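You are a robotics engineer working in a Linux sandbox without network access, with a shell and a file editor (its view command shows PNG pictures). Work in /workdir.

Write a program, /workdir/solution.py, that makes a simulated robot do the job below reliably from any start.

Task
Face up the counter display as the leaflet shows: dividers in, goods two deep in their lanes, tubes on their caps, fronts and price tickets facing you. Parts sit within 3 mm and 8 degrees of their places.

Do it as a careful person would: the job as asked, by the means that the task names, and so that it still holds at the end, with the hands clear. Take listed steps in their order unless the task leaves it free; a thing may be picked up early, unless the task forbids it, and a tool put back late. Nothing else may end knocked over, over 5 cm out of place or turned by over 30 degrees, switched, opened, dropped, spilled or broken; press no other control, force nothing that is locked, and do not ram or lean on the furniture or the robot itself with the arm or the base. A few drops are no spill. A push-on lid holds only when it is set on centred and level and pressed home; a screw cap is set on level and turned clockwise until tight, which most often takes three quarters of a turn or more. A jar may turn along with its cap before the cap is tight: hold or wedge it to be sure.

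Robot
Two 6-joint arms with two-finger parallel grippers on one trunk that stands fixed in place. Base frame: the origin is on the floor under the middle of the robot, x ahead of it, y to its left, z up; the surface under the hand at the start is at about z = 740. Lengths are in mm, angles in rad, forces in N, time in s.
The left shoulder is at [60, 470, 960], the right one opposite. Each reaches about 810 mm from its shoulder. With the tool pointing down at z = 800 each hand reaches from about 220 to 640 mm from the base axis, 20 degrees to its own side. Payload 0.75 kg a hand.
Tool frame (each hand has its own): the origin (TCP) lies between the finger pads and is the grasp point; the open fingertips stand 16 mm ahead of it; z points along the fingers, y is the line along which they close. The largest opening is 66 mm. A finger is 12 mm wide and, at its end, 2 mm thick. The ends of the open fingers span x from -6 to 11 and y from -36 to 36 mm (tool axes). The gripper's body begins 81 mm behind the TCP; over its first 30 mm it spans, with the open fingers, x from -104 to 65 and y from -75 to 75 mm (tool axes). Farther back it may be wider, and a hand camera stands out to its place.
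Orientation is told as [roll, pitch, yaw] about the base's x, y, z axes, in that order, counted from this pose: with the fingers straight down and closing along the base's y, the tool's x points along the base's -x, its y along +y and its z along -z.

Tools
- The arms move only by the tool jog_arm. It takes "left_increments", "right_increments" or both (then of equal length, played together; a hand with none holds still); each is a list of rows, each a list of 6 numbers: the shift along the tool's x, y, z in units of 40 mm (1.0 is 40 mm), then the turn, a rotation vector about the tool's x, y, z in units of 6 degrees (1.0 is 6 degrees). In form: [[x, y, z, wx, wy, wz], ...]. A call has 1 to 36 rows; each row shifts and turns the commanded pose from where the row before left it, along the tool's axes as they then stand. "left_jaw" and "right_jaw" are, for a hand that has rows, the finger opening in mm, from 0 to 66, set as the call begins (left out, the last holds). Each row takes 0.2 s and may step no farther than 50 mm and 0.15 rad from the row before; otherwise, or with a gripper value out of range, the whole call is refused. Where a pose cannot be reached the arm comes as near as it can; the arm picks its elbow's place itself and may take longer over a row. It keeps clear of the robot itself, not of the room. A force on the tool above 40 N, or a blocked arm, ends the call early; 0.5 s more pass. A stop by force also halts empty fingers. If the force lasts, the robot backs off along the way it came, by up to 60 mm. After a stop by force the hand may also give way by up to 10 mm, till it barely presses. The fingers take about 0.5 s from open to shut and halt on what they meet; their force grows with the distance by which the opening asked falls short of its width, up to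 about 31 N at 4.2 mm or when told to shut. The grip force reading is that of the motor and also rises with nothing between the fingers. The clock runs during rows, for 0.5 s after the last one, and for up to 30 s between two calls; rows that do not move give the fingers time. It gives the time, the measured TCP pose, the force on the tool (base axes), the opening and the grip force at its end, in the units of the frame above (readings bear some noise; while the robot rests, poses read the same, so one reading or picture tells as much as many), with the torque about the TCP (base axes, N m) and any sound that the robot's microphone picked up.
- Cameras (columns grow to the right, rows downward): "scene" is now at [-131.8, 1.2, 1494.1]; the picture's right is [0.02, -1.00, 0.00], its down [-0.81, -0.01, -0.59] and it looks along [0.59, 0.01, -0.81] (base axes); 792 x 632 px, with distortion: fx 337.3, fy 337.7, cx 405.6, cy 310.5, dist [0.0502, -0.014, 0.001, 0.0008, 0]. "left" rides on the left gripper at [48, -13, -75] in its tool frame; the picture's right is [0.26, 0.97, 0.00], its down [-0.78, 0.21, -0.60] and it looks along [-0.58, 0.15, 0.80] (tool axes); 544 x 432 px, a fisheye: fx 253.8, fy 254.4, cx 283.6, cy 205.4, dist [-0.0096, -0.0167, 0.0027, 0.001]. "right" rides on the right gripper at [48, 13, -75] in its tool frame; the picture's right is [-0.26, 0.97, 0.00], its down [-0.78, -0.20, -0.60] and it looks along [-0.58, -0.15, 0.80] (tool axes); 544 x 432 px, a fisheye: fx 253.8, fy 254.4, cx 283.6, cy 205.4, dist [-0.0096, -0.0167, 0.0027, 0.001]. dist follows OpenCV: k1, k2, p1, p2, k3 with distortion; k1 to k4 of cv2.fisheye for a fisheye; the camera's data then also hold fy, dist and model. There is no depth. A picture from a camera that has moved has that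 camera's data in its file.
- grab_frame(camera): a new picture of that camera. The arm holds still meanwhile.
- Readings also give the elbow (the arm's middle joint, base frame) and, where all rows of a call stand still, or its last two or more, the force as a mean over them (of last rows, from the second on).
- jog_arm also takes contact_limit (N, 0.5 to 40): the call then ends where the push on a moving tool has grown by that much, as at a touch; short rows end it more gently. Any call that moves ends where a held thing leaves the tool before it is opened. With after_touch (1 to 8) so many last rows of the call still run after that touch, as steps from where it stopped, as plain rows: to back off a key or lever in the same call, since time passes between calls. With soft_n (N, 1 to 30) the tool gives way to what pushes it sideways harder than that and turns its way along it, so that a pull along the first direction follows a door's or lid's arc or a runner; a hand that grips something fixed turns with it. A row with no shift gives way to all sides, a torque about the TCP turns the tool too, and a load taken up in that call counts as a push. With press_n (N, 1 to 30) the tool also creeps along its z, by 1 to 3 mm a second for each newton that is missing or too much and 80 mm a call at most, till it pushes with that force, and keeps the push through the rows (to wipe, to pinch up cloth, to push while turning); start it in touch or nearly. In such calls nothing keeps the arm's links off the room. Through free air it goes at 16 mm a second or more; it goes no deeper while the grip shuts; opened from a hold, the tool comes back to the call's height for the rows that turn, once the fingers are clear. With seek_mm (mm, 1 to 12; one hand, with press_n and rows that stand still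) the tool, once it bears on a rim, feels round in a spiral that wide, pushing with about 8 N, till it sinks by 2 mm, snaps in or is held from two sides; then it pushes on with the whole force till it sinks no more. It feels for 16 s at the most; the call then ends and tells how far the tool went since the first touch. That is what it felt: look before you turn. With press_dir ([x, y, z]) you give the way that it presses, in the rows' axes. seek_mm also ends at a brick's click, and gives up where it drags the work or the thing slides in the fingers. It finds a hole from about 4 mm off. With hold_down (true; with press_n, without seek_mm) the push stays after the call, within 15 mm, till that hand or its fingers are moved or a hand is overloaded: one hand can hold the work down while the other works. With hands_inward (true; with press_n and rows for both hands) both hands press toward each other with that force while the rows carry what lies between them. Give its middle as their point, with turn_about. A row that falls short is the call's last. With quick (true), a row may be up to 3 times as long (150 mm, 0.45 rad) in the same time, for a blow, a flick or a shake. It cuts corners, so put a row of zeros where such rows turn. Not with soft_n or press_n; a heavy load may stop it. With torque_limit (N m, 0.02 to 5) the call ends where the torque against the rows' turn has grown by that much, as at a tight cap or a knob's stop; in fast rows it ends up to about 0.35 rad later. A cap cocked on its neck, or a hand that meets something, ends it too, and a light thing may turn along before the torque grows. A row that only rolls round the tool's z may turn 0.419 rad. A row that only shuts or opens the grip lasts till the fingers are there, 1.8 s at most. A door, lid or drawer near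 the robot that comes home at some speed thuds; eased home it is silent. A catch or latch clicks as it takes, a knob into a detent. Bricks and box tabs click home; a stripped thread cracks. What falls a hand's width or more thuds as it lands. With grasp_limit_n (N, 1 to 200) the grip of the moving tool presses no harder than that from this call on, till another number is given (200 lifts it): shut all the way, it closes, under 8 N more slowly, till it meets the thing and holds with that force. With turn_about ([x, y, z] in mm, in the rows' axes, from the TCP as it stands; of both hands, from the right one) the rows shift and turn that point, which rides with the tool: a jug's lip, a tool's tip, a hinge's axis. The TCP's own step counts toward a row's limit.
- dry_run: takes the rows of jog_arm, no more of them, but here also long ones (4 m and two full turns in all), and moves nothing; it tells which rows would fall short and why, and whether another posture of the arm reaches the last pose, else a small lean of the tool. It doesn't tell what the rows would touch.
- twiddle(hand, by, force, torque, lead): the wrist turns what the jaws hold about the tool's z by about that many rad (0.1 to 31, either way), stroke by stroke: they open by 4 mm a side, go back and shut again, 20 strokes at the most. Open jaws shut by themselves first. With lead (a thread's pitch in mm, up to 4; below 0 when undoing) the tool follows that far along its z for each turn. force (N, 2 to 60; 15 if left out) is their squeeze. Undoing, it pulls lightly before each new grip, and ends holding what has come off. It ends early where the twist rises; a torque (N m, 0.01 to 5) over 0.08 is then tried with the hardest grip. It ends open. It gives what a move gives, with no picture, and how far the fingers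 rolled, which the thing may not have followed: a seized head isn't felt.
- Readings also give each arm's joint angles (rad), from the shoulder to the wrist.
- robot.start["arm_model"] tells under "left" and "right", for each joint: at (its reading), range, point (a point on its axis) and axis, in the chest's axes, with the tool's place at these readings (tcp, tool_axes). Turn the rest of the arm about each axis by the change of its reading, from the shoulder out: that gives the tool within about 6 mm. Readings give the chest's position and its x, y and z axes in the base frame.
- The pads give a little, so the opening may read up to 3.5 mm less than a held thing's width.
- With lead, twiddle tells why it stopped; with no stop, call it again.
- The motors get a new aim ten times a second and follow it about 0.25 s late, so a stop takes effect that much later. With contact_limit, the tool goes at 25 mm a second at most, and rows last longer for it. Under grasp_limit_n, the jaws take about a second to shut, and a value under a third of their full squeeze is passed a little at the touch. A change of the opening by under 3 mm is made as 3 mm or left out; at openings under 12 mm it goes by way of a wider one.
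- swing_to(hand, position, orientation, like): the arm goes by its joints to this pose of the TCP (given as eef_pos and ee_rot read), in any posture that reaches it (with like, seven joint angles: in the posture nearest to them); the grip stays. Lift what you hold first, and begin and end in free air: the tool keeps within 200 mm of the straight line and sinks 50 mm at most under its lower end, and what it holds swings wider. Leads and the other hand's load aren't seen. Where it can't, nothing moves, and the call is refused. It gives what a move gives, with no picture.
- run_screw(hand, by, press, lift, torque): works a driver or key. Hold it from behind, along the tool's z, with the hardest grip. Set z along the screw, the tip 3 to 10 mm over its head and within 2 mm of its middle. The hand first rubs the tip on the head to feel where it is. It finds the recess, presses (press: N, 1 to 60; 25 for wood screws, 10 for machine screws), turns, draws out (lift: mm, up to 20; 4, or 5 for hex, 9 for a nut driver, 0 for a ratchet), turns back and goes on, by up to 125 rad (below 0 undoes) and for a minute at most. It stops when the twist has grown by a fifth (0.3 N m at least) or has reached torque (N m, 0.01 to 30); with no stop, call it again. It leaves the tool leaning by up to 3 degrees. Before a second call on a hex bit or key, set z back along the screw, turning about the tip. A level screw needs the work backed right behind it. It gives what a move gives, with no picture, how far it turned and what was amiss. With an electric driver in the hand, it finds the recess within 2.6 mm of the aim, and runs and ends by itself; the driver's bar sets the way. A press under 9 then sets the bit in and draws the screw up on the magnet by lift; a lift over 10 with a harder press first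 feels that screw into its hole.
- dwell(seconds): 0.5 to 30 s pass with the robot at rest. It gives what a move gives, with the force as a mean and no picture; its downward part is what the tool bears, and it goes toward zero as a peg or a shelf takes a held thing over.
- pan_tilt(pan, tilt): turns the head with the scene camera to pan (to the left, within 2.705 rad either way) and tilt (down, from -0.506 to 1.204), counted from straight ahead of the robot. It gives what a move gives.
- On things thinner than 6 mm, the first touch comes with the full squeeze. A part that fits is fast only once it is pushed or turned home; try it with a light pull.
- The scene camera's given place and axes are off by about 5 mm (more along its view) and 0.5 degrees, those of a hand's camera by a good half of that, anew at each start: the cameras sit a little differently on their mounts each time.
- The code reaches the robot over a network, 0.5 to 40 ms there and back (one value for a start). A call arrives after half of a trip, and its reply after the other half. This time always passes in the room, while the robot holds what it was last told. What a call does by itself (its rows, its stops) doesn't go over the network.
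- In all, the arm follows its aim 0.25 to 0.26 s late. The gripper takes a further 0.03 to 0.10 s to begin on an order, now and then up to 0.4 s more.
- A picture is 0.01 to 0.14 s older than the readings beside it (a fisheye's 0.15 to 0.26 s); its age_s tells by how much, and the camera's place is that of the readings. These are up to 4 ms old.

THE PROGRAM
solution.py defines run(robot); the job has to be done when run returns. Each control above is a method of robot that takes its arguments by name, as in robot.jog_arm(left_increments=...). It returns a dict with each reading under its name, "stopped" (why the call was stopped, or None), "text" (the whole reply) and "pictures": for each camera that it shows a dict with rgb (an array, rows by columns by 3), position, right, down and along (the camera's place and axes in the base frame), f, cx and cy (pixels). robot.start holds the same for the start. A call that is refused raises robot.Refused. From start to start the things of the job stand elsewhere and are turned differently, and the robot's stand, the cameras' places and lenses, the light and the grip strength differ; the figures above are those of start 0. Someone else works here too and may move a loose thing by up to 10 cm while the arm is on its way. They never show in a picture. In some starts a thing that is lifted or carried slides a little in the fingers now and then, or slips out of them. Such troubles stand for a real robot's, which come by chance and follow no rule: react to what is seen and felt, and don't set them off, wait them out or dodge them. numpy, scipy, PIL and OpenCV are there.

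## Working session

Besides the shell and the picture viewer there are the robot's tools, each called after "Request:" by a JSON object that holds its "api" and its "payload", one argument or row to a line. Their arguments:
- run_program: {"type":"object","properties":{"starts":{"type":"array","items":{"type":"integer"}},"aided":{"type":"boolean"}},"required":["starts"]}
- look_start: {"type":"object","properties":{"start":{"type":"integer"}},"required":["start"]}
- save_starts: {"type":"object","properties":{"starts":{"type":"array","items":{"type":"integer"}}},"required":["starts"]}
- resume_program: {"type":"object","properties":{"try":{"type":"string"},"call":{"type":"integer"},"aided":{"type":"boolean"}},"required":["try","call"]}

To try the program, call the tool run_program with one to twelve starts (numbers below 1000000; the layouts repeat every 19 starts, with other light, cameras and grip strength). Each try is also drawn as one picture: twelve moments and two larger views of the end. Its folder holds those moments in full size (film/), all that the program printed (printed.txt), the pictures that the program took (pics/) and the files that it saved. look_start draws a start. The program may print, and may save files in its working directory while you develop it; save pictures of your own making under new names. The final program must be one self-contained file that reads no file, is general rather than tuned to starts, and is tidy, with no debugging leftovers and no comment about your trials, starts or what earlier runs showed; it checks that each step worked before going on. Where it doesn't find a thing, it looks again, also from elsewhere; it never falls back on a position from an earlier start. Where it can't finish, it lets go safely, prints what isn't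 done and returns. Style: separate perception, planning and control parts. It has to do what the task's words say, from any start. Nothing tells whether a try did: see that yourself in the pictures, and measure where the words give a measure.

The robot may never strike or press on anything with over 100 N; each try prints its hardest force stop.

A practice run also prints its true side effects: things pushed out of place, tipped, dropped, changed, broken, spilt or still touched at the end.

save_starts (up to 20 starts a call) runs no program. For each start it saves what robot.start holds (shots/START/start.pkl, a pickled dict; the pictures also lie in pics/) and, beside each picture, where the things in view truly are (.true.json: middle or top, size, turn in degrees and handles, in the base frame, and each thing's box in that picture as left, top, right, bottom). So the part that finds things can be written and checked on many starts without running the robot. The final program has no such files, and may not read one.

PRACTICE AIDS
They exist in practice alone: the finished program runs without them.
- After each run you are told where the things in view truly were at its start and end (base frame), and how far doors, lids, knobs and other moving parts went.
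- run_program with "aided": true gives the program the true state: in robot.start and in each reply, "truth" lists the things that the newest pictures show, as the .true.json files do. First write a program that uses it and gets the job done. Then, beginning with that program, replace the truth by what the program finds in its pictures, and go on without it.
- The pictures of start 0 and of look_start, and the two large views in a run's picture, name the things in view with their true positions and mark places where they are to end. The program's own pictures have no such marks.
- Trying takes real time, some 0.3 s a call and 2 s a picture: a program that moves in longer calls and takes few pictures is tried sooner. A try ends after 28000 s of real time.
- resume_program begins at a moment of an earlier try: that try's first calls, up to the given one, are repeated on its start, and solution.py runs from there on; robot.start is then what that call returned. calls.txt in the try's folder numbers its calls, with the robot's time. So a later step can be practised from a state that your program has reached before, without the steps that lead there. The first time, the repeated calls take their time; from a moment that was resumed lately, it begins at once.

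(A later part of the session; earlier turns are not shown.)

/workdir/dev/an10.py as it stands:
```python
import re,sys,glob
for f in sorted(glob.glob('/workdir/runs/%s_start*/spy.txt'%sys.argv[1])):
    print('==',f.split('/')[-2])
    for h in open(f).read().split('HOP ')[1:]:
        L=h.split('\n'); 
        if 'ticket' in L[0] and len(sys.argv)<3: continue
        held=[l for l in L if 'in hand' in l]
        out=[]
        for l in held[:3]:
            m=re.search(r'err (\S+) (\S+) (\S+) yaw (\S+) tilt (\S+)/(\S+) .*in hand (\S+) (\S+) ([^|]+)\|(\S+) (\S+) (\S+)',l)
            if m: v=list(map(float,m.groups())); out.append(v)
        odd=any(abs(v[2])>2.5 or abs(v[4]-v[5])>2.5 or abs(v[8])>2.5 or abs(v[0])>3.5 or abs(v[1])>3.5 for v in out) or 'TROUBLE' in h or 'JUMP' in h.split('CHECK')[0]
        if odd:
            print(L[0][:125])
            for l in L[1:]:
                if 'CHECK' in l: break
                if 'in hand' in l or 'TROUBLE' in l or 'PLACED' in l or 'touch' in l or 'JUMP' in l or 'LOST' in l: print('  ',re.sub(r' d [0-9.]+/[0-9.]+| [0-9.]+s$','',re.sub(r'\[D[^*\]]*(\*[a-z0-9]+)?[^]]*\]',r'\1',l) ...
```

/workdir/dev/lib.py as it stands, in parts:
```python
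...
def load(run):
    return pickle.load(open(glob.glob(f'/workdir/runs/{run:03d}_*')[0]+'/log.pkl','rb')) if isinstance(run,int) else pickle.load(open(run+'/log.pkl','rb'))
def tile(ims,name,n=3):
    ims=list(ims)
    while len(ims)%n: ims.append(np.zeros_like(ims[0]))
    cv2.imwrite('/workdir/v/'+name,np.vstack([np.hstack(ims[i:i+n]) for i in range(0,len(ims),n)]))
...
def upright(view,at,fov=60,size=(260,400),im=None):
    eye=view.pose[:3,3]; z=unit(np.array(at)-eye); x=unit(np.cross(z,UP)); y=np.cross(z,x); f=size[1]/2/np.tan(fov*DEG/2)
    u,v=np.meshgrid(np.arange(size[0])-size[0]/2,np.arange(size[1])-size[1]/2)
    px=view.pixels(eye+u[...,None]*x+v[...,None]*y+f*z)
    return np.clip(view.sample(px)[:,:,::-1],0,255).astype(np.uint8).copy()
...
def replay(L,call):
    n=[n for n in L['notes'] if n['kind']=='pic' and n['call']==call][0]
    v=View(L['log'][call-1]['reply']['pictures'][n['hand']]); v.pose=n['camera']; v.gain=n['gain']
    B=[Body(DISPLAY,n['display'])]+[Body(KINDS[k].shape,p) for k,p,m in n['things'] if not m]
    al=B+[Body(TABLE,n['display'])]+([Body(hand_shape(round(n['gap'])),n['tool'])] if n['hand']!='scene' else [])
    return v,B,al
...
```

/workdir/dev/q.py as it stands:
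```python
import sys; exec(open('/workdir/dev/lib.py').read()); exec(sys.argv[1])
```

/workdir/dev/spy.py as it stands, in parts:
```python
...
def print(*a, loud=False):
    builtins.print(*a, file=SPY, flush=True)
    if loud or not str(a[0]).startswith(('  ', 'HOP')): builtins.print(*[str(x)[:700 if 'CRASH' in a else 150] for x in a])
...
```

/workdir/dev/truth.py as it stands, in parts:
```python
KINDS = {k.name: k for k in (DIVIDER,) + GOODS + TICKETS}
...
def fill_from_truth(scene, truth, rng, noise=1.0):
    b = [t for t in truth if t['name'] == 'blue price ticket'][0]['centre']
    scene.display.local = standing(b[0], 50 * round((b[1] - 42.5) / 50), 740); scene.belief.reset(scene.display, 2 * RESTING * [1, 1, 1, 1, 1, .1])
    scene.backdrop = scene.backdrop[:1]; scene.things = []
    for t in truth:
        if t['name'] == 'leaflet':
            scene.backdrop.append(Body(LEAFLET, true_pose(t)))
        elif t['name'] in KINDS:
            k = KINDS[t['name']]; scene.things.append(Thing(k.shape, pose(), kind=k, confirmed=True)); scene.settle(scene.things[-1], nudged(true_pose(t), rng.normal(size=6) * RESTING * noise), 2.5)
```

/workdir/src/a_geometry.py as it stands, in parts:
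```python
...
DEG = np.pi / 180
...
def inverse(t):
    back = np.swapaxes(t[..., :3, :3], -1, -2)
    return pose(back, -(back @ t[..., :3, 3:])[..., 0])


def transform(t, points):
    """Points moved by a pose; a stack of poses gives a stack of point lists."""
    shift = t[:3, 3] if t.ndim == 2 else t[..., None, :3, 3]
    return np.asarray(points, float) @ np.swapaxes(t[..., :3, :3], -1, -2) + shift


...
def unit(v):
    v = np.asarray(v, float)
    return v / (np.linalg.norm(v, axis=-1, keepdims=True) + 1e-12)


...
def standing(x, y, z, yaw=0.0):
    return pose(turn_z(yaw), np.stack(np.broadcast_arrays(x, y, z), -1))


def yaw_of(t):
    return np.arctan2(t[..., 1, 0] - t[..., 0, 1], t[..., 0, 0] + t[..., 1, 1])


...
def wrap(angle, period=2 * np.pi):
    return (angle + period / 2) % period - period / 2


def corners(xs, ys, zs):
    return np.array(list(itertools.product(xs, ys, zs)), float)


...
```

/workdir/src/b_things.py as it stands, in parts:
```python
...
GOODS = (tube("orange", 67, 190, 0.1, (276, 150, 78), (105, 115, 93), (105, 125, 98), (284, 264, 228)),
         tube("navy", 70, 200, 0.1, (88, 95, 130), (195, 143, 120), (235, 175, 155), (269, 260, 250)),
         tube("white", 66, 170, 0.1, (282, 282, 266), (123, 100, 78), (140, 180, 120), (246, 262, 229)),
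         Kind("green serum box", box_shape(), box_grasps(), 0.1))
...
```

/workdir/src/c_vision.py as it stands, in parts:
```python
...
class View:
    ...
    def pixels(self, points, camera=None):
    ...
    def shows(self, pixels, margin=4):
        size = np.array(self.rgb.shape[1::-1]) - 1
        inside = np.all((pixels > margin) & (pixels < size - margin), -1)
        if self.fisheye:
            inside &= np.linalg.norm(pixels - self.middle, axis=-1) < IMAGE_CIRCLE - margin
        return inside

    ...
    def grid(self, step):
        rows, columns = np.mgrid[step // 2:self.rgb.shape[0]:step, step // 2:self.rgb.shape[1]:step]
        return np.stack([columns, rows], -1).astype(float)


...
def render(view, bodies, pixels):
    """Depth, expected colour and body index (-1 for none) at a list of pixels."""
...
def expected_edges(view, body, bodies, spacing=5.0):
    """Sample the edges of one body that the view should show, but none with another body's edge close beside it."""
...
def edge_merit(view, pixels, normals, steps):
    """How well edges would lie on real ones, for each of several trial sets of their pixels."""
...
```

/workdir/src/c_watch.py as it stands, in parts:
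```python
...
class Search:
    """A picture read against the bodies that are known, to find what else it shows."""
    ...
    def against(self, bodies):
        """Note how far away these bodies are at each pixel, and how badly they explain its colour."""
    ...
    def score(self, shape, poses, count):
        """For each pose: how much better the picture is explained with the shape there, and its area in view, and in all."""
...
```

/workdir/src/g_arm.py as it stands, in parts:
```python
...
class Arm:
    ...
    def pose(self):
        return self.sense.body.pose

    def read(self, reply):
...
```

```bash
cd /workdir && grep -B9 -A14 'STOPPED 684' runs/018_start0/spy.txt | cut -c1-220;  grep -B6 -A4 'STOPPED 743' runs/018_start4/spy.txt | cut -c1-220; cd dev; python q.py "
calls('/workdir/runs/018_start0',676,686)
L=load('/workdir/runs/018_start0'); print(L['log'][683]['reply']['text'][-400:])
"; python an10.py 018 t | wc -l
```

```text
  touch: pressure 1.7 -> 8.8 in 1, height 3.1 off 0.5 -0.2
  #668 l d 0.5/0.1 [D90 *wt70] err -0.4 -0.2 -0.0 yaw -0.2 tilt 0/0.0 at 136.8 -39.2 30.0 1.5s
  #670 l d 0.6/0.1 [D81 *wt78] err -0.3 -0.2 -0.0 yaw -0.0 tilt 0/0.0 at 136.9 -39.2 30.0 1.4s
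  PLACED believed 0.1 0.8 -0.0 4/0 true 0.6 1.1 0.0 4/0
HOP #670 t=1285 navy tube          [392. 434.] -> front of lane 2  ( 137   40    0) l h 92 tilt 56 az 150 lift 30 tw 0 lean 0 cost 9.9
  #675 s d 0.0/0.0 [D95 *nt79]  0.3s
  #676 l d 0.5/0.2 [*nt84] err -0.6 0.8 -0.1 yaw 0.7 tilt 0/0.0 at -23.8 483.7 -0.1 0.3s
  #678 l d 0.4/0.1 [*nt76] err -0.7 0.9 -0.1 yaw 0.7 tilt 0/0.0 at -23.9 483.8 -0.1 0.3s
  holds: gap 48.6 (width 49.9) grip 31.3
STOPPED 684 jog_arm stopped in row 6 (left hand): the held thing left the tool; the commanded pose is now the measured one
  #687 l d 0.1/0.0 [] err 15.8 -40.2 61.0 yaw -60.3 tilt 15/1.4 at -30.8 525.7 63.1 in hand 0.7 0.0 -0.5|-0.1 -0.1 0.1 0.0s
  #689 l d 0.1/0.0 [] err 22.3 -67.8 38.5 yaw -57.4 tilt 55/0.4 at -23.0 484.0 13.5 in hand 0.7 0.0 -0.5|-0.1 -0.1 0.1 0.0s
  touch: pressure -0.9 -> 5.5 in 1, height 2.7 off 0.4 -0.7
  #694 l d 0.2/0.0 [D95] err -16.5 -80.6 80.9 yaw 32.0 tilt 96/0.0 at -23.4 483.0 -0.1 [nt LOST] 1.0s
  #696 l d 0.1/0.0 [D93] err -16.5 -80.6 80.9 yaw 32.0 tilt 96/0.0 at -23.4 483.0 -0.1 0.0s
  TROUBLE #696 the left arm was stopped: stopped in row 6 (left hand): the held thing left the tool; the commanded pose is now the measured one
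Trying anew, for the left arm was stopped: stopped in row 6 (left hand): the held thing left the tool; the commanded pose is now the measured one.
  #698 s d 0.0/0.0 [D94]  0.8s
  #700 l d 0.2/0.1 []  0.5s
  #702 l d 0.0/0.0 []  0.6s
  #704 l d 0.3/0.1 [D92]  0.5s
  #706 l d 1.7/0.3 [D87]  1.1s
  #708 l d 0.7/0.1 [D88]  2.3s
  #710 l d 1.1/0.2 [D85]  1.0s
  #731 l d 1.2/0.2 [D84 bpt50 *wt79] err 0.0 -0.3 0.1 yaw -0.1 tilt 0/0.1 at 136.2 -41.4 30.1 2.5s
  PLACED believed -0.6 -1.4 0.1 1/0 true -0.4 -1.0 0.0 1/0
HOP #731 t=1402 navy tube          [ 343. -188.] -> front of lane 2  ( 137   40    0) l h194 tilt 62 az  90 lift 30 tw 0 lean 0 cost 4.4
  #735 s d 0.0/0.0 [D100 *nt87]  0.2s
  #736 l d 0.8/0.2 [D71 *nt58] err 0.8 0.1 -0.3 yaw -0.3 tilt 0/0.2 at -22.5 -287.6 -0.3 0.7s
  #738 l d 0.8/0.1 [D55 *nt55] err 0.8 0.3 -0.3 yaw -0.2 tilt 0/0.2 at -22.6 -287.4 -0.3 0.8s
STOPPED 743 jog_arm stopped in row 6 (left hand): the held thing left the tool; the commanded pose is now the measured one
  TROUBLE #745 the left arm was stopped: stopped in row 6 (left hand): the held thing left the tool; the commanded pose is now the measured one
Trying anew, for the left arm was stopped: stopped in row 6 (left hand): the held thing left the tool; the commanded pose is now the measured one.
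  #747 l d 2.3/0.4 []  [nt JUMP 5] 0.7s
HOP #747 t=1438 navy tube          [ 344. -186.] -> front of lane 2  ( 137   40    0) l h194 tilt 62 az  90 lift 30 tw 0 lean 0 cost 4.7
676 pic
677 jog_a l 10  pos  375.6  452.3  852.3 rot    9.2   56.6  113.0 F    1.1    1.2   -0.8 gap 66.0 0.0  
678 pic
679 jog_a l 3  pos  374.2  453.2  852.8 rot    9.7   56.8  113.5 F    2.8    1.5   -1.4 gap 66.0 0.0  
680 jog_a l 8  pos  382.1  422.2  833.3 rot    8.8   56.8  112.7 F    0.0    0.4   -0.5 gap 66.0 0.0  
681 jog_a l 3  pos  382.6  424.0  833.4 rot    8.8   56.8  113.1 F    1.3   -0.4   -1.7 gap 66.0 0.0  
682 jog_a l 4 0.0 pos  382.5  424.0  833.5 rot    8.8   56.9  113.0 F   -1.6   -0.6   -0.3 gap 48.6 30.9  
683 jog_a l 14  pos  371.0  464.7  887.3 rot    9.5   56.2  113.4 F    2.8    0.4   -4.3 gap 48.6 31.3  
684 jog_a l 13  pos  473.6  411.7  888.1 rot    4.9   51.0  121.4 F   -0.9    0.1    0.8 gap 12.1 31.6 stopped in row 6 (left hand): the held thing left the tool; the commanded pose is now the measured one 
685 swing l 0  pos  473.4  411.7  888.0 rot    4.9   51.0  121.3 F   -1.0   -0.6   -2.3 gap 12.1 31.1  
686 jog_a l 8  pos  372.6  466.3  894.9 rot    6.9   56.5  111.4 F    2.4    1.6    3.9 gap 12.1 31.6  
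ht_joint angles: [-0.592, -0.621, 0.0, 1.92, -0.038, 1.508, 0.009]
right_elbow: [-45.1, -399.9, 1238.0]
left joints allow a turn about the tool's z of: [4.014, -1.92]
chest position: [0.1, -0.1, 960.0]
chest axes: [[1.0, 0.0, 0.0], [0.0, 1.0, 0.0], [0.0, 0.0, 1.0]]
head pan, tilt: [-0.002, 0.901]
stopped in row 6 (left hand): the held thing left the tool; the commanded pose is now the measured one
441
```

```bash
cd /workdir && grep -n 'gsb\|serum' runs/018_start4/spy.txt | cut -c1-210 | grep -v 'gsb[0-9]*\] *[0-9.]*s$' | head -50
```

```text
179:  #436 l d 0.2/0.1 [D83 *ot76 gsb26] err -0.7 0.4 0.3 yaw 0.3 tilt 0/0.3 at 47.1 385.3 0.3 [gsb JUMP 10] 1.6s
193:  #476 l d 0.6/0.2 []  [gsb JUMP 10] 0.6s
218:HOP #532 t=1034 green serum box    [ 387. -296.] -> back of lane 4   ( 194 -120    0) r h116 tilt 50 az  90 lift 30 tw 0 lean 0 cost 4.9
220:  #538 r d 0.7/0.1 [D83 *gsb98] err 0.5 -0.3 0.3 yaw 0.3 tilt 0/0.0 at 20.4 -395.3 -0.2 0.3s
221:  #540 r d 0.3/0.1 [D83 *gsb93] err 0.6 -0.3 0.3 yaw 0.4 tilt 0/0.0 at 20.4 -395.3 -0.2 0.3s
222:  #544 r d 0.5/0.1 [D83 *gsb99] err 0.3 -0.0 -1.6 yaw 0.2 tilt 0/0.6 at 23.7 -431.5 60.9 in hand 0.3 -0.3 1.3|-0.1 0.6 -0.1 0.3s
224:  #547 r d 0.6/0.2 [D90 *gsb98] err 0.7 0.8 -1.2 yaw -0.0 tilt 0/0.7 at 197.2 -156.7 124.3 in hand 0.2 -0.4 1.4|-0.2 0.8 -0.1 0.9s
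225:  #549 r d 0.8/0.3 [D84 *gsb98] err 1.1 2.0 -1.9 yaw 0.1 tilt 1/0.5 at 193.6 -118.8 44.6 in hand 0.2 -0.4 1.4|-0.2 0.8 -0.1 0.9s
227:  #555 r d 0.1/0.1 [D86 *gsb99 wt42] err 1.0 2.0 -0.5 yaw -0.3 tilt 1/0.3 at 194.6 -120.2 32.0 in hand 0.5 -0.4 1.0|-0.2 0.7 -0.1 0.9s
229:  #559 r d 0.1/0.0 [D86 *gsb99 wt41] err 1.2 1.6 -1.6 yaw -0.4 tilt 1/0.2 at 194.9 -119.4 33.9 in hand 0.3 -0.4 1.2|-0.3 0.7 -0.1 0.9s
231:  #564 r d 0.0/0.0 [D84 *gsb100] err 1.4 1.0 -1.1 yaw -0.2 tilt 1/0.3 at 195.0 -119.1 34.4 in hand 0.2 -0.4 1.3|-0.3 0.7 -0.1 1.3s
233:  #567 r d 0.6/0.1 [D80 *gsb83 wt45] err 0.5 -0.2 0.5 yaw -0.2 tilt 0/0.0 at 194.4 -121.2 30.0 1.1s
234:  #569 r d 0.3/0.0 [D75 *gsb79] err 0.5 -0.2 0.5 yaw -0.1 tilt 0/0.0 at 194.4 -121.2 30.0 1.1s
253:HOP #597 t=1154 green serum box    [396. 609.] -> front of lane 4  ( 137 -120    0) l h116 tilt 62 az   0 lift 30 tw 0 lean 0 cost 7.2
255:  #602 l d 0.9/0.3 [D79 *gsb72] err 0.3 0.6 0.2 yaw -179.7 tilt 0/0.2 at 32.3 509.9 -0.3 0.3s
256:  #604 l d 0.3/0.1 [D81 *gsb73] err 0.4 0.4 0.2 yaw -179.6 tilt 0/0.2 at 32.4 509.7 -0.3 0.6s
257:  #610 l d 0.2/0.1 [D77 *gsb74] err -0.0 0.3 -0.4 yaw -179.1 tilt 0/0.7 at 1.5 537.9 54.1 in hand -0.2 0.1 1.1|-0.0 -0.3 -0.3 0.6s
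259:  #614 l d 0.6/0.1 [D71 *gsb7] err -0.3 -0.6 5.5 yaw 179.8 tilt 3/0.3 at 93.8 -121.3 110.0 in hand -0.2 0.1 1.1|-0.0 -0.3 -0.3 1.5s
260:  #616 l d 0.3/0.2 [D86 *gsb6 gsb49] err -0.6 -0.2 5.1 yaw 180.0 tilt 3/0.3 at 140.5 -119.9 43.6 in hand -0.2 0.1 1.1|-0.0 -0.3 -0.3 1.4s
262:  #627 l d 0.3/0.2 [D78 *gsb44] err -0.6 -1.0 -0.9 yaw -179.8 tilt 3/0.9 at 137.8 -121.9 35.6 in hand -5.4 0.2 3.6|-0.0 -0.3 -0.3 1.2s
264:  #633 l d 0.1/0.0 [D77 *gsb43] err -0.2 -0.6 -0.9 yaw 179.8 tilt 3/0.5 at 137.2 -120.2 31.6 in hand -5.5 0.3 3.7|-0.0 -0.3 -0.2 0.7s
266:  #637 l d 0.2/0.1 [D78 *gsb45] err 0.3 -0.4 -1.2 yaw -179.8 tilt 2/0.2 at 137.4 -120.1 33.3 in hand -5.6 0.3 3.8|-0.0 -0.2 -0.2 0.7s
268:  #641 l d 0.4/0.2 [D80 *gsb68] err 0.6 -0.2 0.5 yaw -179.9 tilt 0/0.0 at 140.5 -119.2 30.0 1.3s
269:  #643 l d 0.2/0.1 [D78 *gsb69] err 0.6 -0.2 0.5 yaw -180.0 tilt 0/0.0 at 140.5 -119.2 30.0 1.1s
271:HOP #643 t=1238 green serum box    [506. -20.] -> front of lane 4  ( 137 -120    0) r h116 tilt 38 az   0 lift 30 tw 0 lean 0 cost 1.3
273:  #650 r d 1.0/0.2 [D90 *gsb69] err 0.5 -0.2 0.5 yaw -179.9 tilt 0/0.0 at 140.4 -119.2 30.0 1.3s
274:  #652 r d 0.6/0.1 [D91 *gsb93] err 0.6 -0.2 0.5 yaw -180.0 tilt 0/0.0 at 140.5 -119.1 30.0 1.2s
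275:  #658 r d 0.2/0.1 [D95 *gsb94] err 1.9 -0.1 -0.6 yaw 179.6 tilt 0/0.3 at 111.2 -121.2 99.9 in hand 1.3 -0.4 1.1|-0.1 0.7 -0.2 1.0s
277:  #660 r d 1.0/0.2 [D93 *gsb96] err 1.3 0.7 -0.8 yaw -179.9 tilt 0/0.4 at 106.6 -120.1 129.7 in hand 1.3 -0.4 1.1|-0.1 0.9 -0.2 1.2s
278:  #662 r d 3.2/0.5 [D94 *gsb98] err 0.9 -0.3 -3.3 yaw 179.8 tilt 1/0.3 at 140.1 -120.2 48.2 in hand 1.3 -0.5 1.2|-0.2 1.0 -0.2 1.0s
280:  #672 r d 1.9/0.2 [D96 *gsb12] err 1.6 0.5 1.8 yaw -179.7 tilt 1/0.2 at 137.6 -118.3 35.3 in hand 3.3 -0.4 -1.4|-0.2 1.0 -0.2 1.8s
282:  #678 r d 0.3/0.1 [D95 *gsb21] err 1.1 0.3 1.8 yaw 179.9 tilt 1/0.2 at 137.8 -119.5 32.3 in hand 3.3 -0.4 -1.4|-0.2 1.0 -0.2 1.6s
284:  #684 r d 0.2/0.0 [D96 *gsb52] err 0.6 0.2 1.5 yaw -179.7 tilt 1/0.1 at 136.5 -118.6 32.0 in hand 2.5 -0.5 -1.5|-0.2 1.1 -0.1 0.9s
285:  #687 r d 0.0/0.0 [D96 *gsb54] err 0.8 0.5 1.3 yaw -179.7 tilt 1/0.2 at 136.9 -119.6 31.8 in hand 2.2 -0.6 -1.5|-0.2 1.3 -0.1 0.9s
287:  #692 r d 0.1/0.1 [D93 *gsb70] err 0.3 0.1 0.5 yaw -179.6 tilt 0/0.0 at 136.2 -119.8 30.0 1.1s
288:  #694 r d 0.6/0.2 [D87 *gsb69] err 0.3 0.2 0.5 yaw -179.5 tilt 0/0.0 at 136.2 -119.8 30.0 1.2s
353:  #850 l d 0.9/0.2 [D49 gsb47 *ot70] err 0.6 -0.6 -0.0 yaw -0.6 tilt 0/0.0 at -44.7 -289.4 -0.0 0.9s
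354:  #852 l d 1.1/0.1 [D61 gsb16 *ot56] err 0.4 -0.4 -0.0 yaw -0.8 tilt 0/0.0 at -44.8 -289.2 -0.0 1.4s
409:  #965 r d 0.7/0.1 [D80 bpt28 *gpt58 gsb25 nt38] err 1.4 -0.3 0.2 yaw 0.2 tilt 1/0.6 at 1.7 -73.3 72.2 in hand 0.5 -0.1 -0.1|0.2 0.1 -0.0 1.8s
415:  #981 r d 0.9/0.1 [D86 wpt33 *gpt74 gsb49] err -0.8 1.3 -10.0 yaw 0.6 tilt 10/6.9 at 78.4 -120.0 14.1 1.8s
416:  #983 r d 1.7/0.2 [D81 wpt37 *gpt78 gsb49] err -1.4 6.2 -9.9 yaw -1.0 tilt 10/12.7 at 78.0 -118.3 14.8 [gpt JUMP 7] 1.8s
423:  #995 l d 0.4/0.1 [D71 *opt97 wpt20 gsb31] err -0.5 -0.3 -0.4 yaw -0.1 tilt 0/1.6 at -1.3 -128.2 3.6 2.4s
424:  #997 l d 0.9/0.2 [D62 *opt92 gpt31 gsb36] err -1.6 -0.8 -0.5 yaw 0.1 tilt 0/4.0 at -3.4 -128.8 3.6 1.8s
425:  #1003 l d 0.8/0.2 [D76 *opt89 gsb30 nt33] err -4.3 -5.0 -9.2 yaw 2.0 tilt 13/7.4 at -5.6 -98.0 57.0 in hand -12.0 1.7 15.4|-2.0 0.2 -3.6 [opt JUMP 19] 3.0s
```

```bash
cd /workdir/dev && cat truth.py q.py | head -40; cat > an12.py <<'E'
import sys; exec(open('/workdir/dev/lib.py').read())
for run in sys.argv[1:]:
    L=load('/workdir/runs/'+run); out={}
    b=[t for t in L['start']['truth'] if t['name']=='blue price ticket'][0]['centre']; origin=np.array([b[0],50*round((b[1]-42.5)/50),740])
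    notes=[n for n in L['notes'] if n['kind']=='pic' and n['hand']!='scene']
    for n in notes[::2]:
        v,B,al=replay(L,n['call']); S=None; truth=L['log'][n['call']-1]['reply']['truth']
        names=[k for k,p,m in n['things'] if not m]
        for b,name in zip(B[1:],names):
            if 'box' not in name or np.linalg.norm(b.centre-v.pose[:3,3])>480 or not v.shows(v.pixels(b.centre)): continue
            tr=[t for t in truth if t['name']==name]
            if not tr: continue
            mine=transform(inverse(B[0].pose),b.centre); t=min(tr,key=lambda t:np.linalg.norm(t['centre']-origin-mine))
            if np.linalg.norm(t['centre']-origin-mine)>4: continue
            wrong=abs(wrap(yaw_of(b.pose)-(t['yaw']+90)*DEG))>2
            S=S or Search(v); S.against([x for x in al if x is not b])
            P=np.array([b.pose,b.pose@standing(0,0,0,np.pi)])[::-1 if wrong else 1]
            g,sh,wh=S.score(b.shape,P,2500)
            if sh[0]<.45*wh[0]: continue
            eye=unit(transform(inverse(P[0]),v.pose[:3,3])-b.shape.centre)
            out.setdefault('front' if eye[0]<-.25 else 'back' if eye[0]>.25 else 'side',[]).append((g[0]-g[1]))
    for k,x in out.items(): print(run,k,len(x),np.round(np.percentile(x,[0,10,50,90,100])))
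E
python an12.py 018_start4 018_start0 & python an12.py 018_start3 018_start5 018_start2; wait
```

```text
KINDS = {k.name: k for k in (DIVIDER,) + GOODS + TICKETS}
def true_pose(t):
    return standing(*t['centre'][:2], t['foot_top_z'][0] if 'foot_top_z' in t else t['centre'][2] - t['size'][2] / 2, (t['yaw'] + 90) * DEG)
def fill_from_truth(scene, truth, rng, noise=1.0):
    b = [t for t in truth if t['name'] == 'blue price ticket'][0]['centre']
    scene.display.local = standing(b[0], 50 * round((b[1] - 42.5) / 50), 740); scene.belief.reset(scene.display, 2 * RESTING * [1, 1, 1, 1, 1, .1])
    scene.backdrop = scene.backdrop[:1]; scene.things = []
    for t in truth:
        if t['name'] == 'leaflet':
            scene.backdrop.append(Body(LEAFLET, true_pose(t)))
        elif t['name'] in KINDS:
            k = KINDS[t['name']]; scene.things.append(Thing(k.shape, pose(), kind=k, confirmed=True)); scene.settle(scene.things[-1], nudged(true_pose(t), rng.normal(size=6) * RESTING * noise), 2.5)
import sys; exec(open('/workdir/dev/lib.py').read()); exec(sys.argv[1])
018_start4 back 21 [ 650.  905. 2506. 3995. 4219.]
018_start4 front 17 [-1532.  -952.  -345.  1978.  3138.]
018_start4 side 33 [-2052. -1118.  -107.   548.  1416.]
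018_start0 side 24 [-1131.  -400.  -135.   446.   871.]
018_start0 back 4 [ 448.  506. 1116. 2576. 3000.]
018_start0 front 31 [-1788.  -673.   720.  5142.  6768.]
018_start3 side 19 [-2542.  -800.  -260.   232.   515.]
018_start3 front 22 [-1307.  -856.  1224.  2514.  4288.]
018_start3 back 6 [  73.  333. 1496. 2268. 2739.]
018_start5 back 2 [3385. 3432. 3618. 3804. 3851.]
018_start5 side 14 [-985. -433.  231.  791. 1104.]
018_start5 front 33 [-2491. -1024.  -118.  1420.  2576.]
018_start2 front 36 [-1769.  -900.   135.  7386.  9949.]
018_start2 side 27 [-2219.  -408.   -38.   339.   737.]
018_start2 back 1 [-151. -151. -151. -151. -151.]
```

```bash
cd /workdir/dev && cat > an13.py <<'E'
import sys; exec(open('/workdir/dev/lib.py').read())
ims=[]
for run in sys.argv[1:]:
    L=load('/workdir/runs/'+run); got={}
    b=[t for t in L['start']['truth'] if t['name']=='blue price ticket'][0]['centre']; origin=np.array([b[0],50*round((b[1]-42.5)/50),740])
    notes=[n for n in L['notes'] if n['kind']=='pic' and n['hand']!='scene']
    for n in notes[::3]:
        v,B,al=replay(L,n['call']); truth=L['log'][n['call']-1]['reply']['truth']
        names=[k for k,p,m in n['things'] if not m]
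        for b,name in zip(B[1:],names):
            if 'box' not in name or not 150<np.linalg.norm(b.centre-v.pose[:3,3])<420 or not v.shows(v.pixels(b.centre),50): continue
            tr=[t for t in truth if t['name']==name]
            if not tr: continue
            mine=transform(inverse(B[0].pose),b.centre); t=min(tr,key=lambda t:np.linalg.norm(t['centre']-origin-mine))
            if np.linalg.norm(t['centre']-origin-mine)>4: continue
            if abs(wrap(yaw_of(b.pose)-(t['yaw']+90)*DEG))>2: b.local=b.pose@standing(0,0,0,np.pi)
            eye=unit(transform(inverse(b.pose),v.pose[:3,3])-b.shape.centre)
            k='front' if eye[0]<-.4 else 'back' if eye[0]>.4 else None
            if not k or got.get(k,0)>=2: continue
            S=Search(v).against([x for x in al if x is not b]); g,sh,wh=S.score(b.shape,np.array([b.pose,b.pose@standing(0,0,0,np.pi)]),2500)
            if sh[0]<.7*wh[0]: continue
            got[k]=got.get(k,0)+1
            d=np.linalg.norm(b.centre-v.pose[:3,3]); fov=2*np.arctan(80/d)/DEG
            im=upright(v,b.centre,fov,(120,200))
            px=v.grid(1).reshape(-1,2); near=np.linalg.norm(px-v.pixels(b.centre),axis=1)<130
            col=np.zeros((len(px),3),np.float32); col[near]=render(v,al,px[near])[1]; keep=v.rgb,v.gain; v.rgb,v.gain=col.reshape(v.rgb.shape),np.ones(3)
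            im2=upright(v,b.centre,fov,(120,200)); v.rgb,v.gain=keep
            im=np.hstack([im,im2]); cv2.putText(im,'%s %d'%(k,g[0]-g[1]),(2,14),0,.5,(0,0,255),1); ims.append(im)
tile(ims,'a.png',5)
E
python an13.py 018_start4 018_start0 018_start3 018_start5 018_start2
```

```text
(no output)
```

View /workdir/v/a.png

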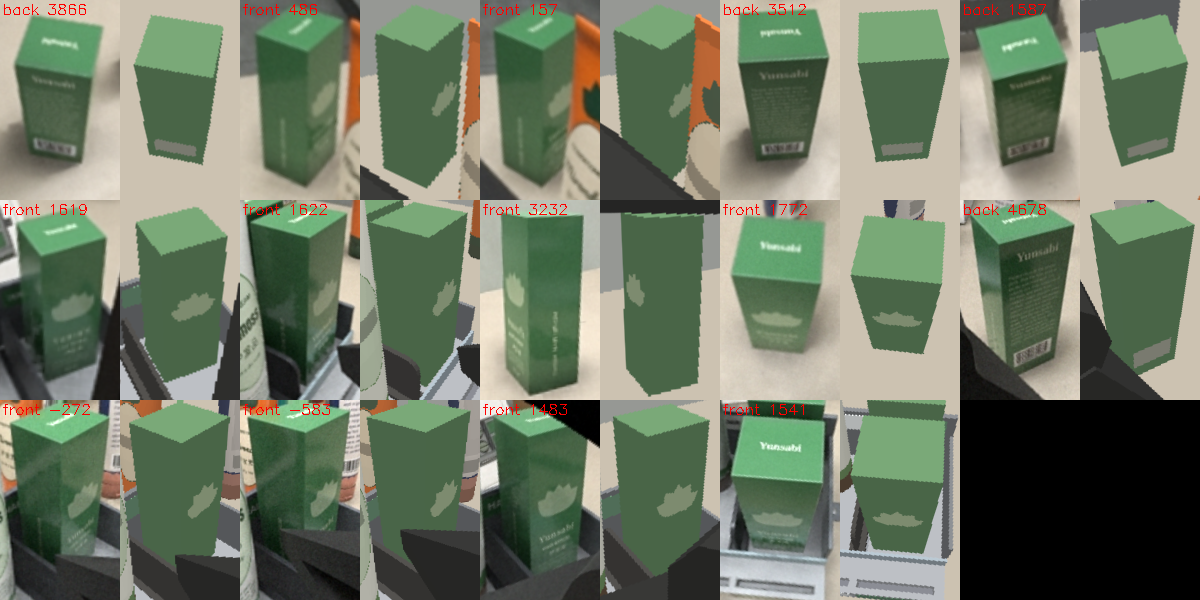

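```bash
cd /workdir/dev && cat > an12.py <<'E'
import sys; exec(open('/workdir/dev/lib.py').read())
def print_merit(v,b,al):
    keep=[s.tracked for s in b.shape.solids]
    for s in b.shape.solids: s.tracked=False
    e=expected_edges(v,b,al,2.5)
    for s,k in zip(b.shape.solids,keep): s.tracked=k
    if not len(e.points): return 0,0
    sh=corners((-1.5,0,1.5),(-1.5,0,1.5),(0,))[:,None,:2]
    return edge_merit(v,e.pixels+sh,e.normals,e.steps).max(), np.minimum(np.linalg.norm(e.steps,axis=1),60).sum()
out={}
for run in sys.argv[1:]:
    L=load('/workdir/runs/'+run)
    b=[t for t in L['start']['truth'] if t['name']=='blue price ticket'][0]['centre']; origin=np.array([b[0],50*round((b[1]-42.5)/50),740])
    notes=[n for n in L['notes'] if n['kind']=='pic' and n['hand']!='scene']
    for n in notes[:20]+notes[20::4]:
        v,B,al=replay(L,n['call']); truth=L['log'][n['call']-1]['reply']['truth']
        idx=[i for i,(k,p,m) in enumerate(n['things']) if not m]
        for b,i in zip(B[1:],idx):
            name=n['things'][i][0]
            if KINDS[name] not in GOODS or n['seen'].get(i,0)<.5: continue
            tr=[t for t in truth if t['name']==name]
            if not tr: continue
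            mine=transform(inverse(B[0].pose),b.centre); t=min(tr,key=lambda t:np.linalg.norm(t['centre']-origin-mine))
            if np.linalg.norm(t['centre']-origin-mine)>4: continue
            if abs(wrap(yaw_of(b.pose)-(t['yaw']+90)*DEG))>2: b.local=b.pose@standing(0,0,0,np.pi)
            eye=unit(transform(inverse(b.pose),v.pose[:3,3])-b.shape.centre)
            g=print_merit(v,b,al); keep=b.local; b.local=keep@standing(0,0,0,np.pi); h=print_merit(v,b,al); b.local=keep
            out.setdefault((name[:6],'front' if eye[0]<-.3 else 'back' if eye[0]>.3 else 'side'),[]).append((*g,*h))
pickle.dump(out,open('/tmp/face%s.pkl'%sys.argv[1],'wb'))
E
python an12.py 018_start4 018_start0 & python an12.py 018_start3 018_start5 018_start2; wait; python q.py "
o={}
for f in glob.glob('/tmp/face*.pkl'):
    for k,x in pickle.load(open(f,'rb')).items(): o.setdefault(k,[]).extend(x)
P=lambda x:np.round(np.percentile(x,[0,3,10,50,90]),2)
for k in sorted(o):
    x=np.array(o[k]); print(k,len(x),'diff',P(x[:,0]-x[:,2]).astype(int),'centred',P(x[:,0]-x[:,2]-.2*(x[:,1]-x[:,3])).astype(int),'right',np.round(np.median(x[:,0]/(x[:,1]+1)),2),'wrong',np.round(np.median(x[:,2]/(x[:,3]+1)),2))
"
```

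```text
('green ', 'back') 15 diff [ -51  151  521 1077 1348] centred [  60  221  559 1082 1547] right 0.87 wrong 0.04
('green ', 'front') 100 diff [-411 -206    0  764 2048] centred [-164    0    0  712 1730] right 0.82 wrong 0.05
('green ', 'side') 94 diff [-960 -433 -109    0  230] centred [-768 -349  -87    0  200] right 0.0 wrong 0.0
('navy t', 'back') 33 diff [ -78   -3  302 1361 2826] centred [ -66   -2  387 1282 2938] right 0.92 wrong 0.25
('navy t', 'front') 185 diff [-407  -88    0 1583 4934] centred [-215    0   68 1528 4900] right 0.99 wrong 0.24
('navy t', 'side') 104 diff [-750 -325   33  940 2177] centred [-427 -214   95  954 2111] right 0.88 wrong 0.32
('orange', 'back') 46 diff [ -31  183  610 1349 3029] centred [ -19  378  539 1456 2956] right 0.91 wrong 0.3
('orange', 'front') 106 diff [-223  -84    2 2026 4664] centred [-104    0  254 2037 4683] right 0.98 wrong 0.22
('orange', 'side') 60 diff [-598 -218   24  827 1978] centred [-445 -140  250  849 1975] right 0.86 wrong 0.4
('white ', 'back') 44 diff [-349   66  267  702 1092] centred [ -55  165  321  682 1097] right 0.67 wrong 0.28
('white ', 'front') 145 diff [-814 -698 -248  598 4042] centred [-543 -392  -66  584 3526] right 0.81 wrong 0.24
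('white ', 'side') 81 diff [-413 -147  -49  541 1942] centred [-226  -43   69  513 1673] right 0.77 wrong 0.36
```

```bash
cd /workdir/dev && python q.py "
o={}
for f in glob.glob('/tmp/face*.pkl'):
    for k,x in pickle.load(open(f,'rb')).items(): o.setdefault(k,[]).extend(x)
P=lambda x:np.round(np.percentile(x,[0,3,10,25,50,90])).astype(int)
for k in sorted(o):
    x=np.array(o[k]); print(k,len(x),*[P(x[:,0]-x[:,2]-c*(x[:,1]-x[:,3])) for c in (.4,.5,.6)])
"
```

```text
('green ', 'back') 15 [ 172  291  597  965 1086 1795] [ 228  326  616  983 1088 1882] [ 284  361  635 1001 1098 1945]
('green ', 'front') 100 [ -55    0    0  224  714 1536] [   0    0    0  228  710 1466] [   0    0    0  179  602 1403]
('green ', 'side') 94 [-576 -300  -99    0    0  243] [-480 -279  -98    0    0  216] [-384 -245  -81    0    0  238]
('navy t', 'back') 33 [ -55   -2  381  530 1265 3031] [ -49   -2  338  497 1207 3117] [ -43   -2  274  500 1149 3244]
('navy t', 'front') 185 [ -23    0  139  540 1502 4800] [   0    0  170  617 1628 4678] [   0    0  205  672 1615 4488]
('navy t', 'side') 104 [-227 -102   99  413  956 2059] [-226  -33   98  426  953 2042] [-229  -21  141  444  920 2026]
('orange', 'back') 46 [  -8  381  456  712 1633 2940] [  -2  302  457  669 1707 2968] [   4  217  383  640 1698 2995]
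('orange', 'front') 106 [   0   14  478  964 1986 4671] [   0   35  576  946 1943 4711] [   0   54  569 1009 1934 4941]
('orange', 'side') 60 [-294  -62  332  534  872 1934] [-218  -23  277  452  863 1875] [-141   17  323  465  860 1814]
('white ', 'back') 44 [ 159  220  280  409  668 1073] [ 137  173  230  316  671 1221] [  52  108  142  267  717 1299]
('white ', 'front') 145 [-419 -208    6  247  633 3057] [-679  -99   17  341  678 2836] [-938   -2   49  368  719 2601]
('white ', 'side') 81 [ -39   33   87  235  525 1405] [  14   39   94  233  513 1445] [ -75   27  124  218  531 1449]
```

```bash
cd /workdir/dev && python q.py "
L=load('/workdir/runs/018_start3'); d=[]
for a,b in zip(L['log'],L['log'][1:]):
    if b['name']=='grab_frame' and a['name']=='jog_arm':
        h=[k for k in a['kw'] if 'incr' in k][0].split('_')[0]
        if h+'_eef_pos' in b['reply']: d.append(np.r_[np.subtract(b['reply'][h+'_eef_pos'],a['reply'][h+'_eef_pos']),b['reply']['t']-a['reply']['t']])
print(len(d),list(b['reply'])[:30]); d=np.array(d); print(np.percentile(d,[1,10,50,90,99],axis=0))
g=[e for e in L['log'] if e['name']=='grab_frame'][5]['reply']; print(list(g), g['text'][:300])
import collections
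c=collections.Counter()
for s in range(19):
    for cam in ('scene',):
        for t in json.load(open(f'/workdir/shots/{s}/pics/000_{cam}.true.json'))['things']:
            if 'ticket' in t['name']: c[t['yaw'],t['tilt']]+=1
print(c)
"
```

```text
0 ['stopped', 'text', 't', 'left_eef_pos', 'left_ee_rot', 'left_force', 'left_moment', 'left_finger_gap', 'left_grasp_force', 'left_joint angles', 'left_elbow', 'right_eef_pos', 'right_ee_rot', 'right_force', 'right_moment', 'right_finger_gap', 'right_grasp_force', 'right_joint angles', 'right_elbow', "right joints allow a turn about the tool's z of", 'chest position', 'chest axes', 'head pan, tilt', 'truth', 'pictures']Traceback (most recent call last):
  File "/workdir/dev/q.py", line 1, in <module>
    import sys; exec(open('/workdir/dev/lib.py').read()); exec(sys.argv[1])
                                                          ~~~~^^^^^^^^^^^^^
  File "<string>", line 7, in <module>
    return _quantile_unchecked(
        a, q, axis, out, overwrite_input, method, keepdims, weights)
    return _ureduce(a,
                    func=_quantile_ureduce_func,
    ...<5 lines>...
                    overwrite_input=overwrite_input,
                    method=method)
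    r = func(a, **kwargs)
    result = _quantile(arr,
                       quantiles=q,
    ...<2 lines>...
                       out=out,
                       weights=wgt)
    slices_having_nans = np.isnan(arr[-1, ...])
                                  ~~~^^^^^^^^^
IndexError: index -1 is out of bounds for axis 0 with size 0
```

```bash
cd /workdir/dev && python q.py "
L=load('/workdir/runs/018_start3'); d=[]
g=[e for e in L['log'] if e['name']=='grab_frame'][5]['reply']; print(list(g), g['text'][:300], {k:v for k,v in list(g['pictures'].values())[0].items() if k!='rgb'})
J=[e for e in L['log'] if e['name']=='jog_arm']
hand=lambda e:[k for k in e['kw'] if 'incr' in k][0].split('_')[0]
for a,b in zip(J,J[1:]):
    h=hand(a)
    if hand(b)!=h: d.append(np.subtract(b['reply'][h+'_eef_pos'],a['reply'][h+'_eef_pos']))
print(len(d),np.percentile(d,[1,10,50,90,99],axis=0))
d=[]
for i,(a,b) in enumerate(zip(L['log'],L['log'][1:]),2):
    if b['name']=='grab_frame' and a['name']=='jog_arm' and b['kw']['camera']==hand(a):
        h=hand(a); T=read_pose(a['reply'],h); d.append(transform(inverse(T),np.array(b['reply']['pictures'][h]['position']))*[1,SIDES[h],1])
print(np.percentile(d,[1,10,50,90,99],axis=0))
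import collections
c=collections.Counter()
for s in range(19):
    for cam in ('scene',):
        for t in json.load(open(f'/workdir/shots/{s}/pics/000_{cam}.true.json'))['things']:
            if 'ticket' in t['name']: c[t['yaw'],t['tilt']]+=1
print(c)
"
```

```text
['stopped', 'text', 'taken', 'truth', 'pictures'] taken {'position': array([ 208.5,  456.7, 1107.7]), 'right': array([-0.89,  0.38, -0.26]), 'down': array([0.32, 0.92, 0.24]), 'along': array([ 0.32,  0.13, -0.94]), 'f': 253.8, 'cx': 283.6, 'cy': 205.4, 'fy': 254.4, 'dist': array([-0.01, -0.02,  0.  ,  0.  ]), 'model': 'fisheye', 'age_s': 0.202}
19 [[-0.71 -0.55 -0.77]
 [-0.22 -0.3  -0.2 ]
 [ 0.    0.    0.4 ]
 [ 0.2   0.1   1.1 ]
 [ 0.28  0.35  1.18]]
[[ 47.23  11.66 -75.38]
 [ 47.62  12.05 -75.05]
 [ 48.27  12.65 -74.72]
 [ 48.71  13.17 -74.35]
 [ 49.03  13.65 -74.14]]
Counter({(-90.0, 0): 76})
```

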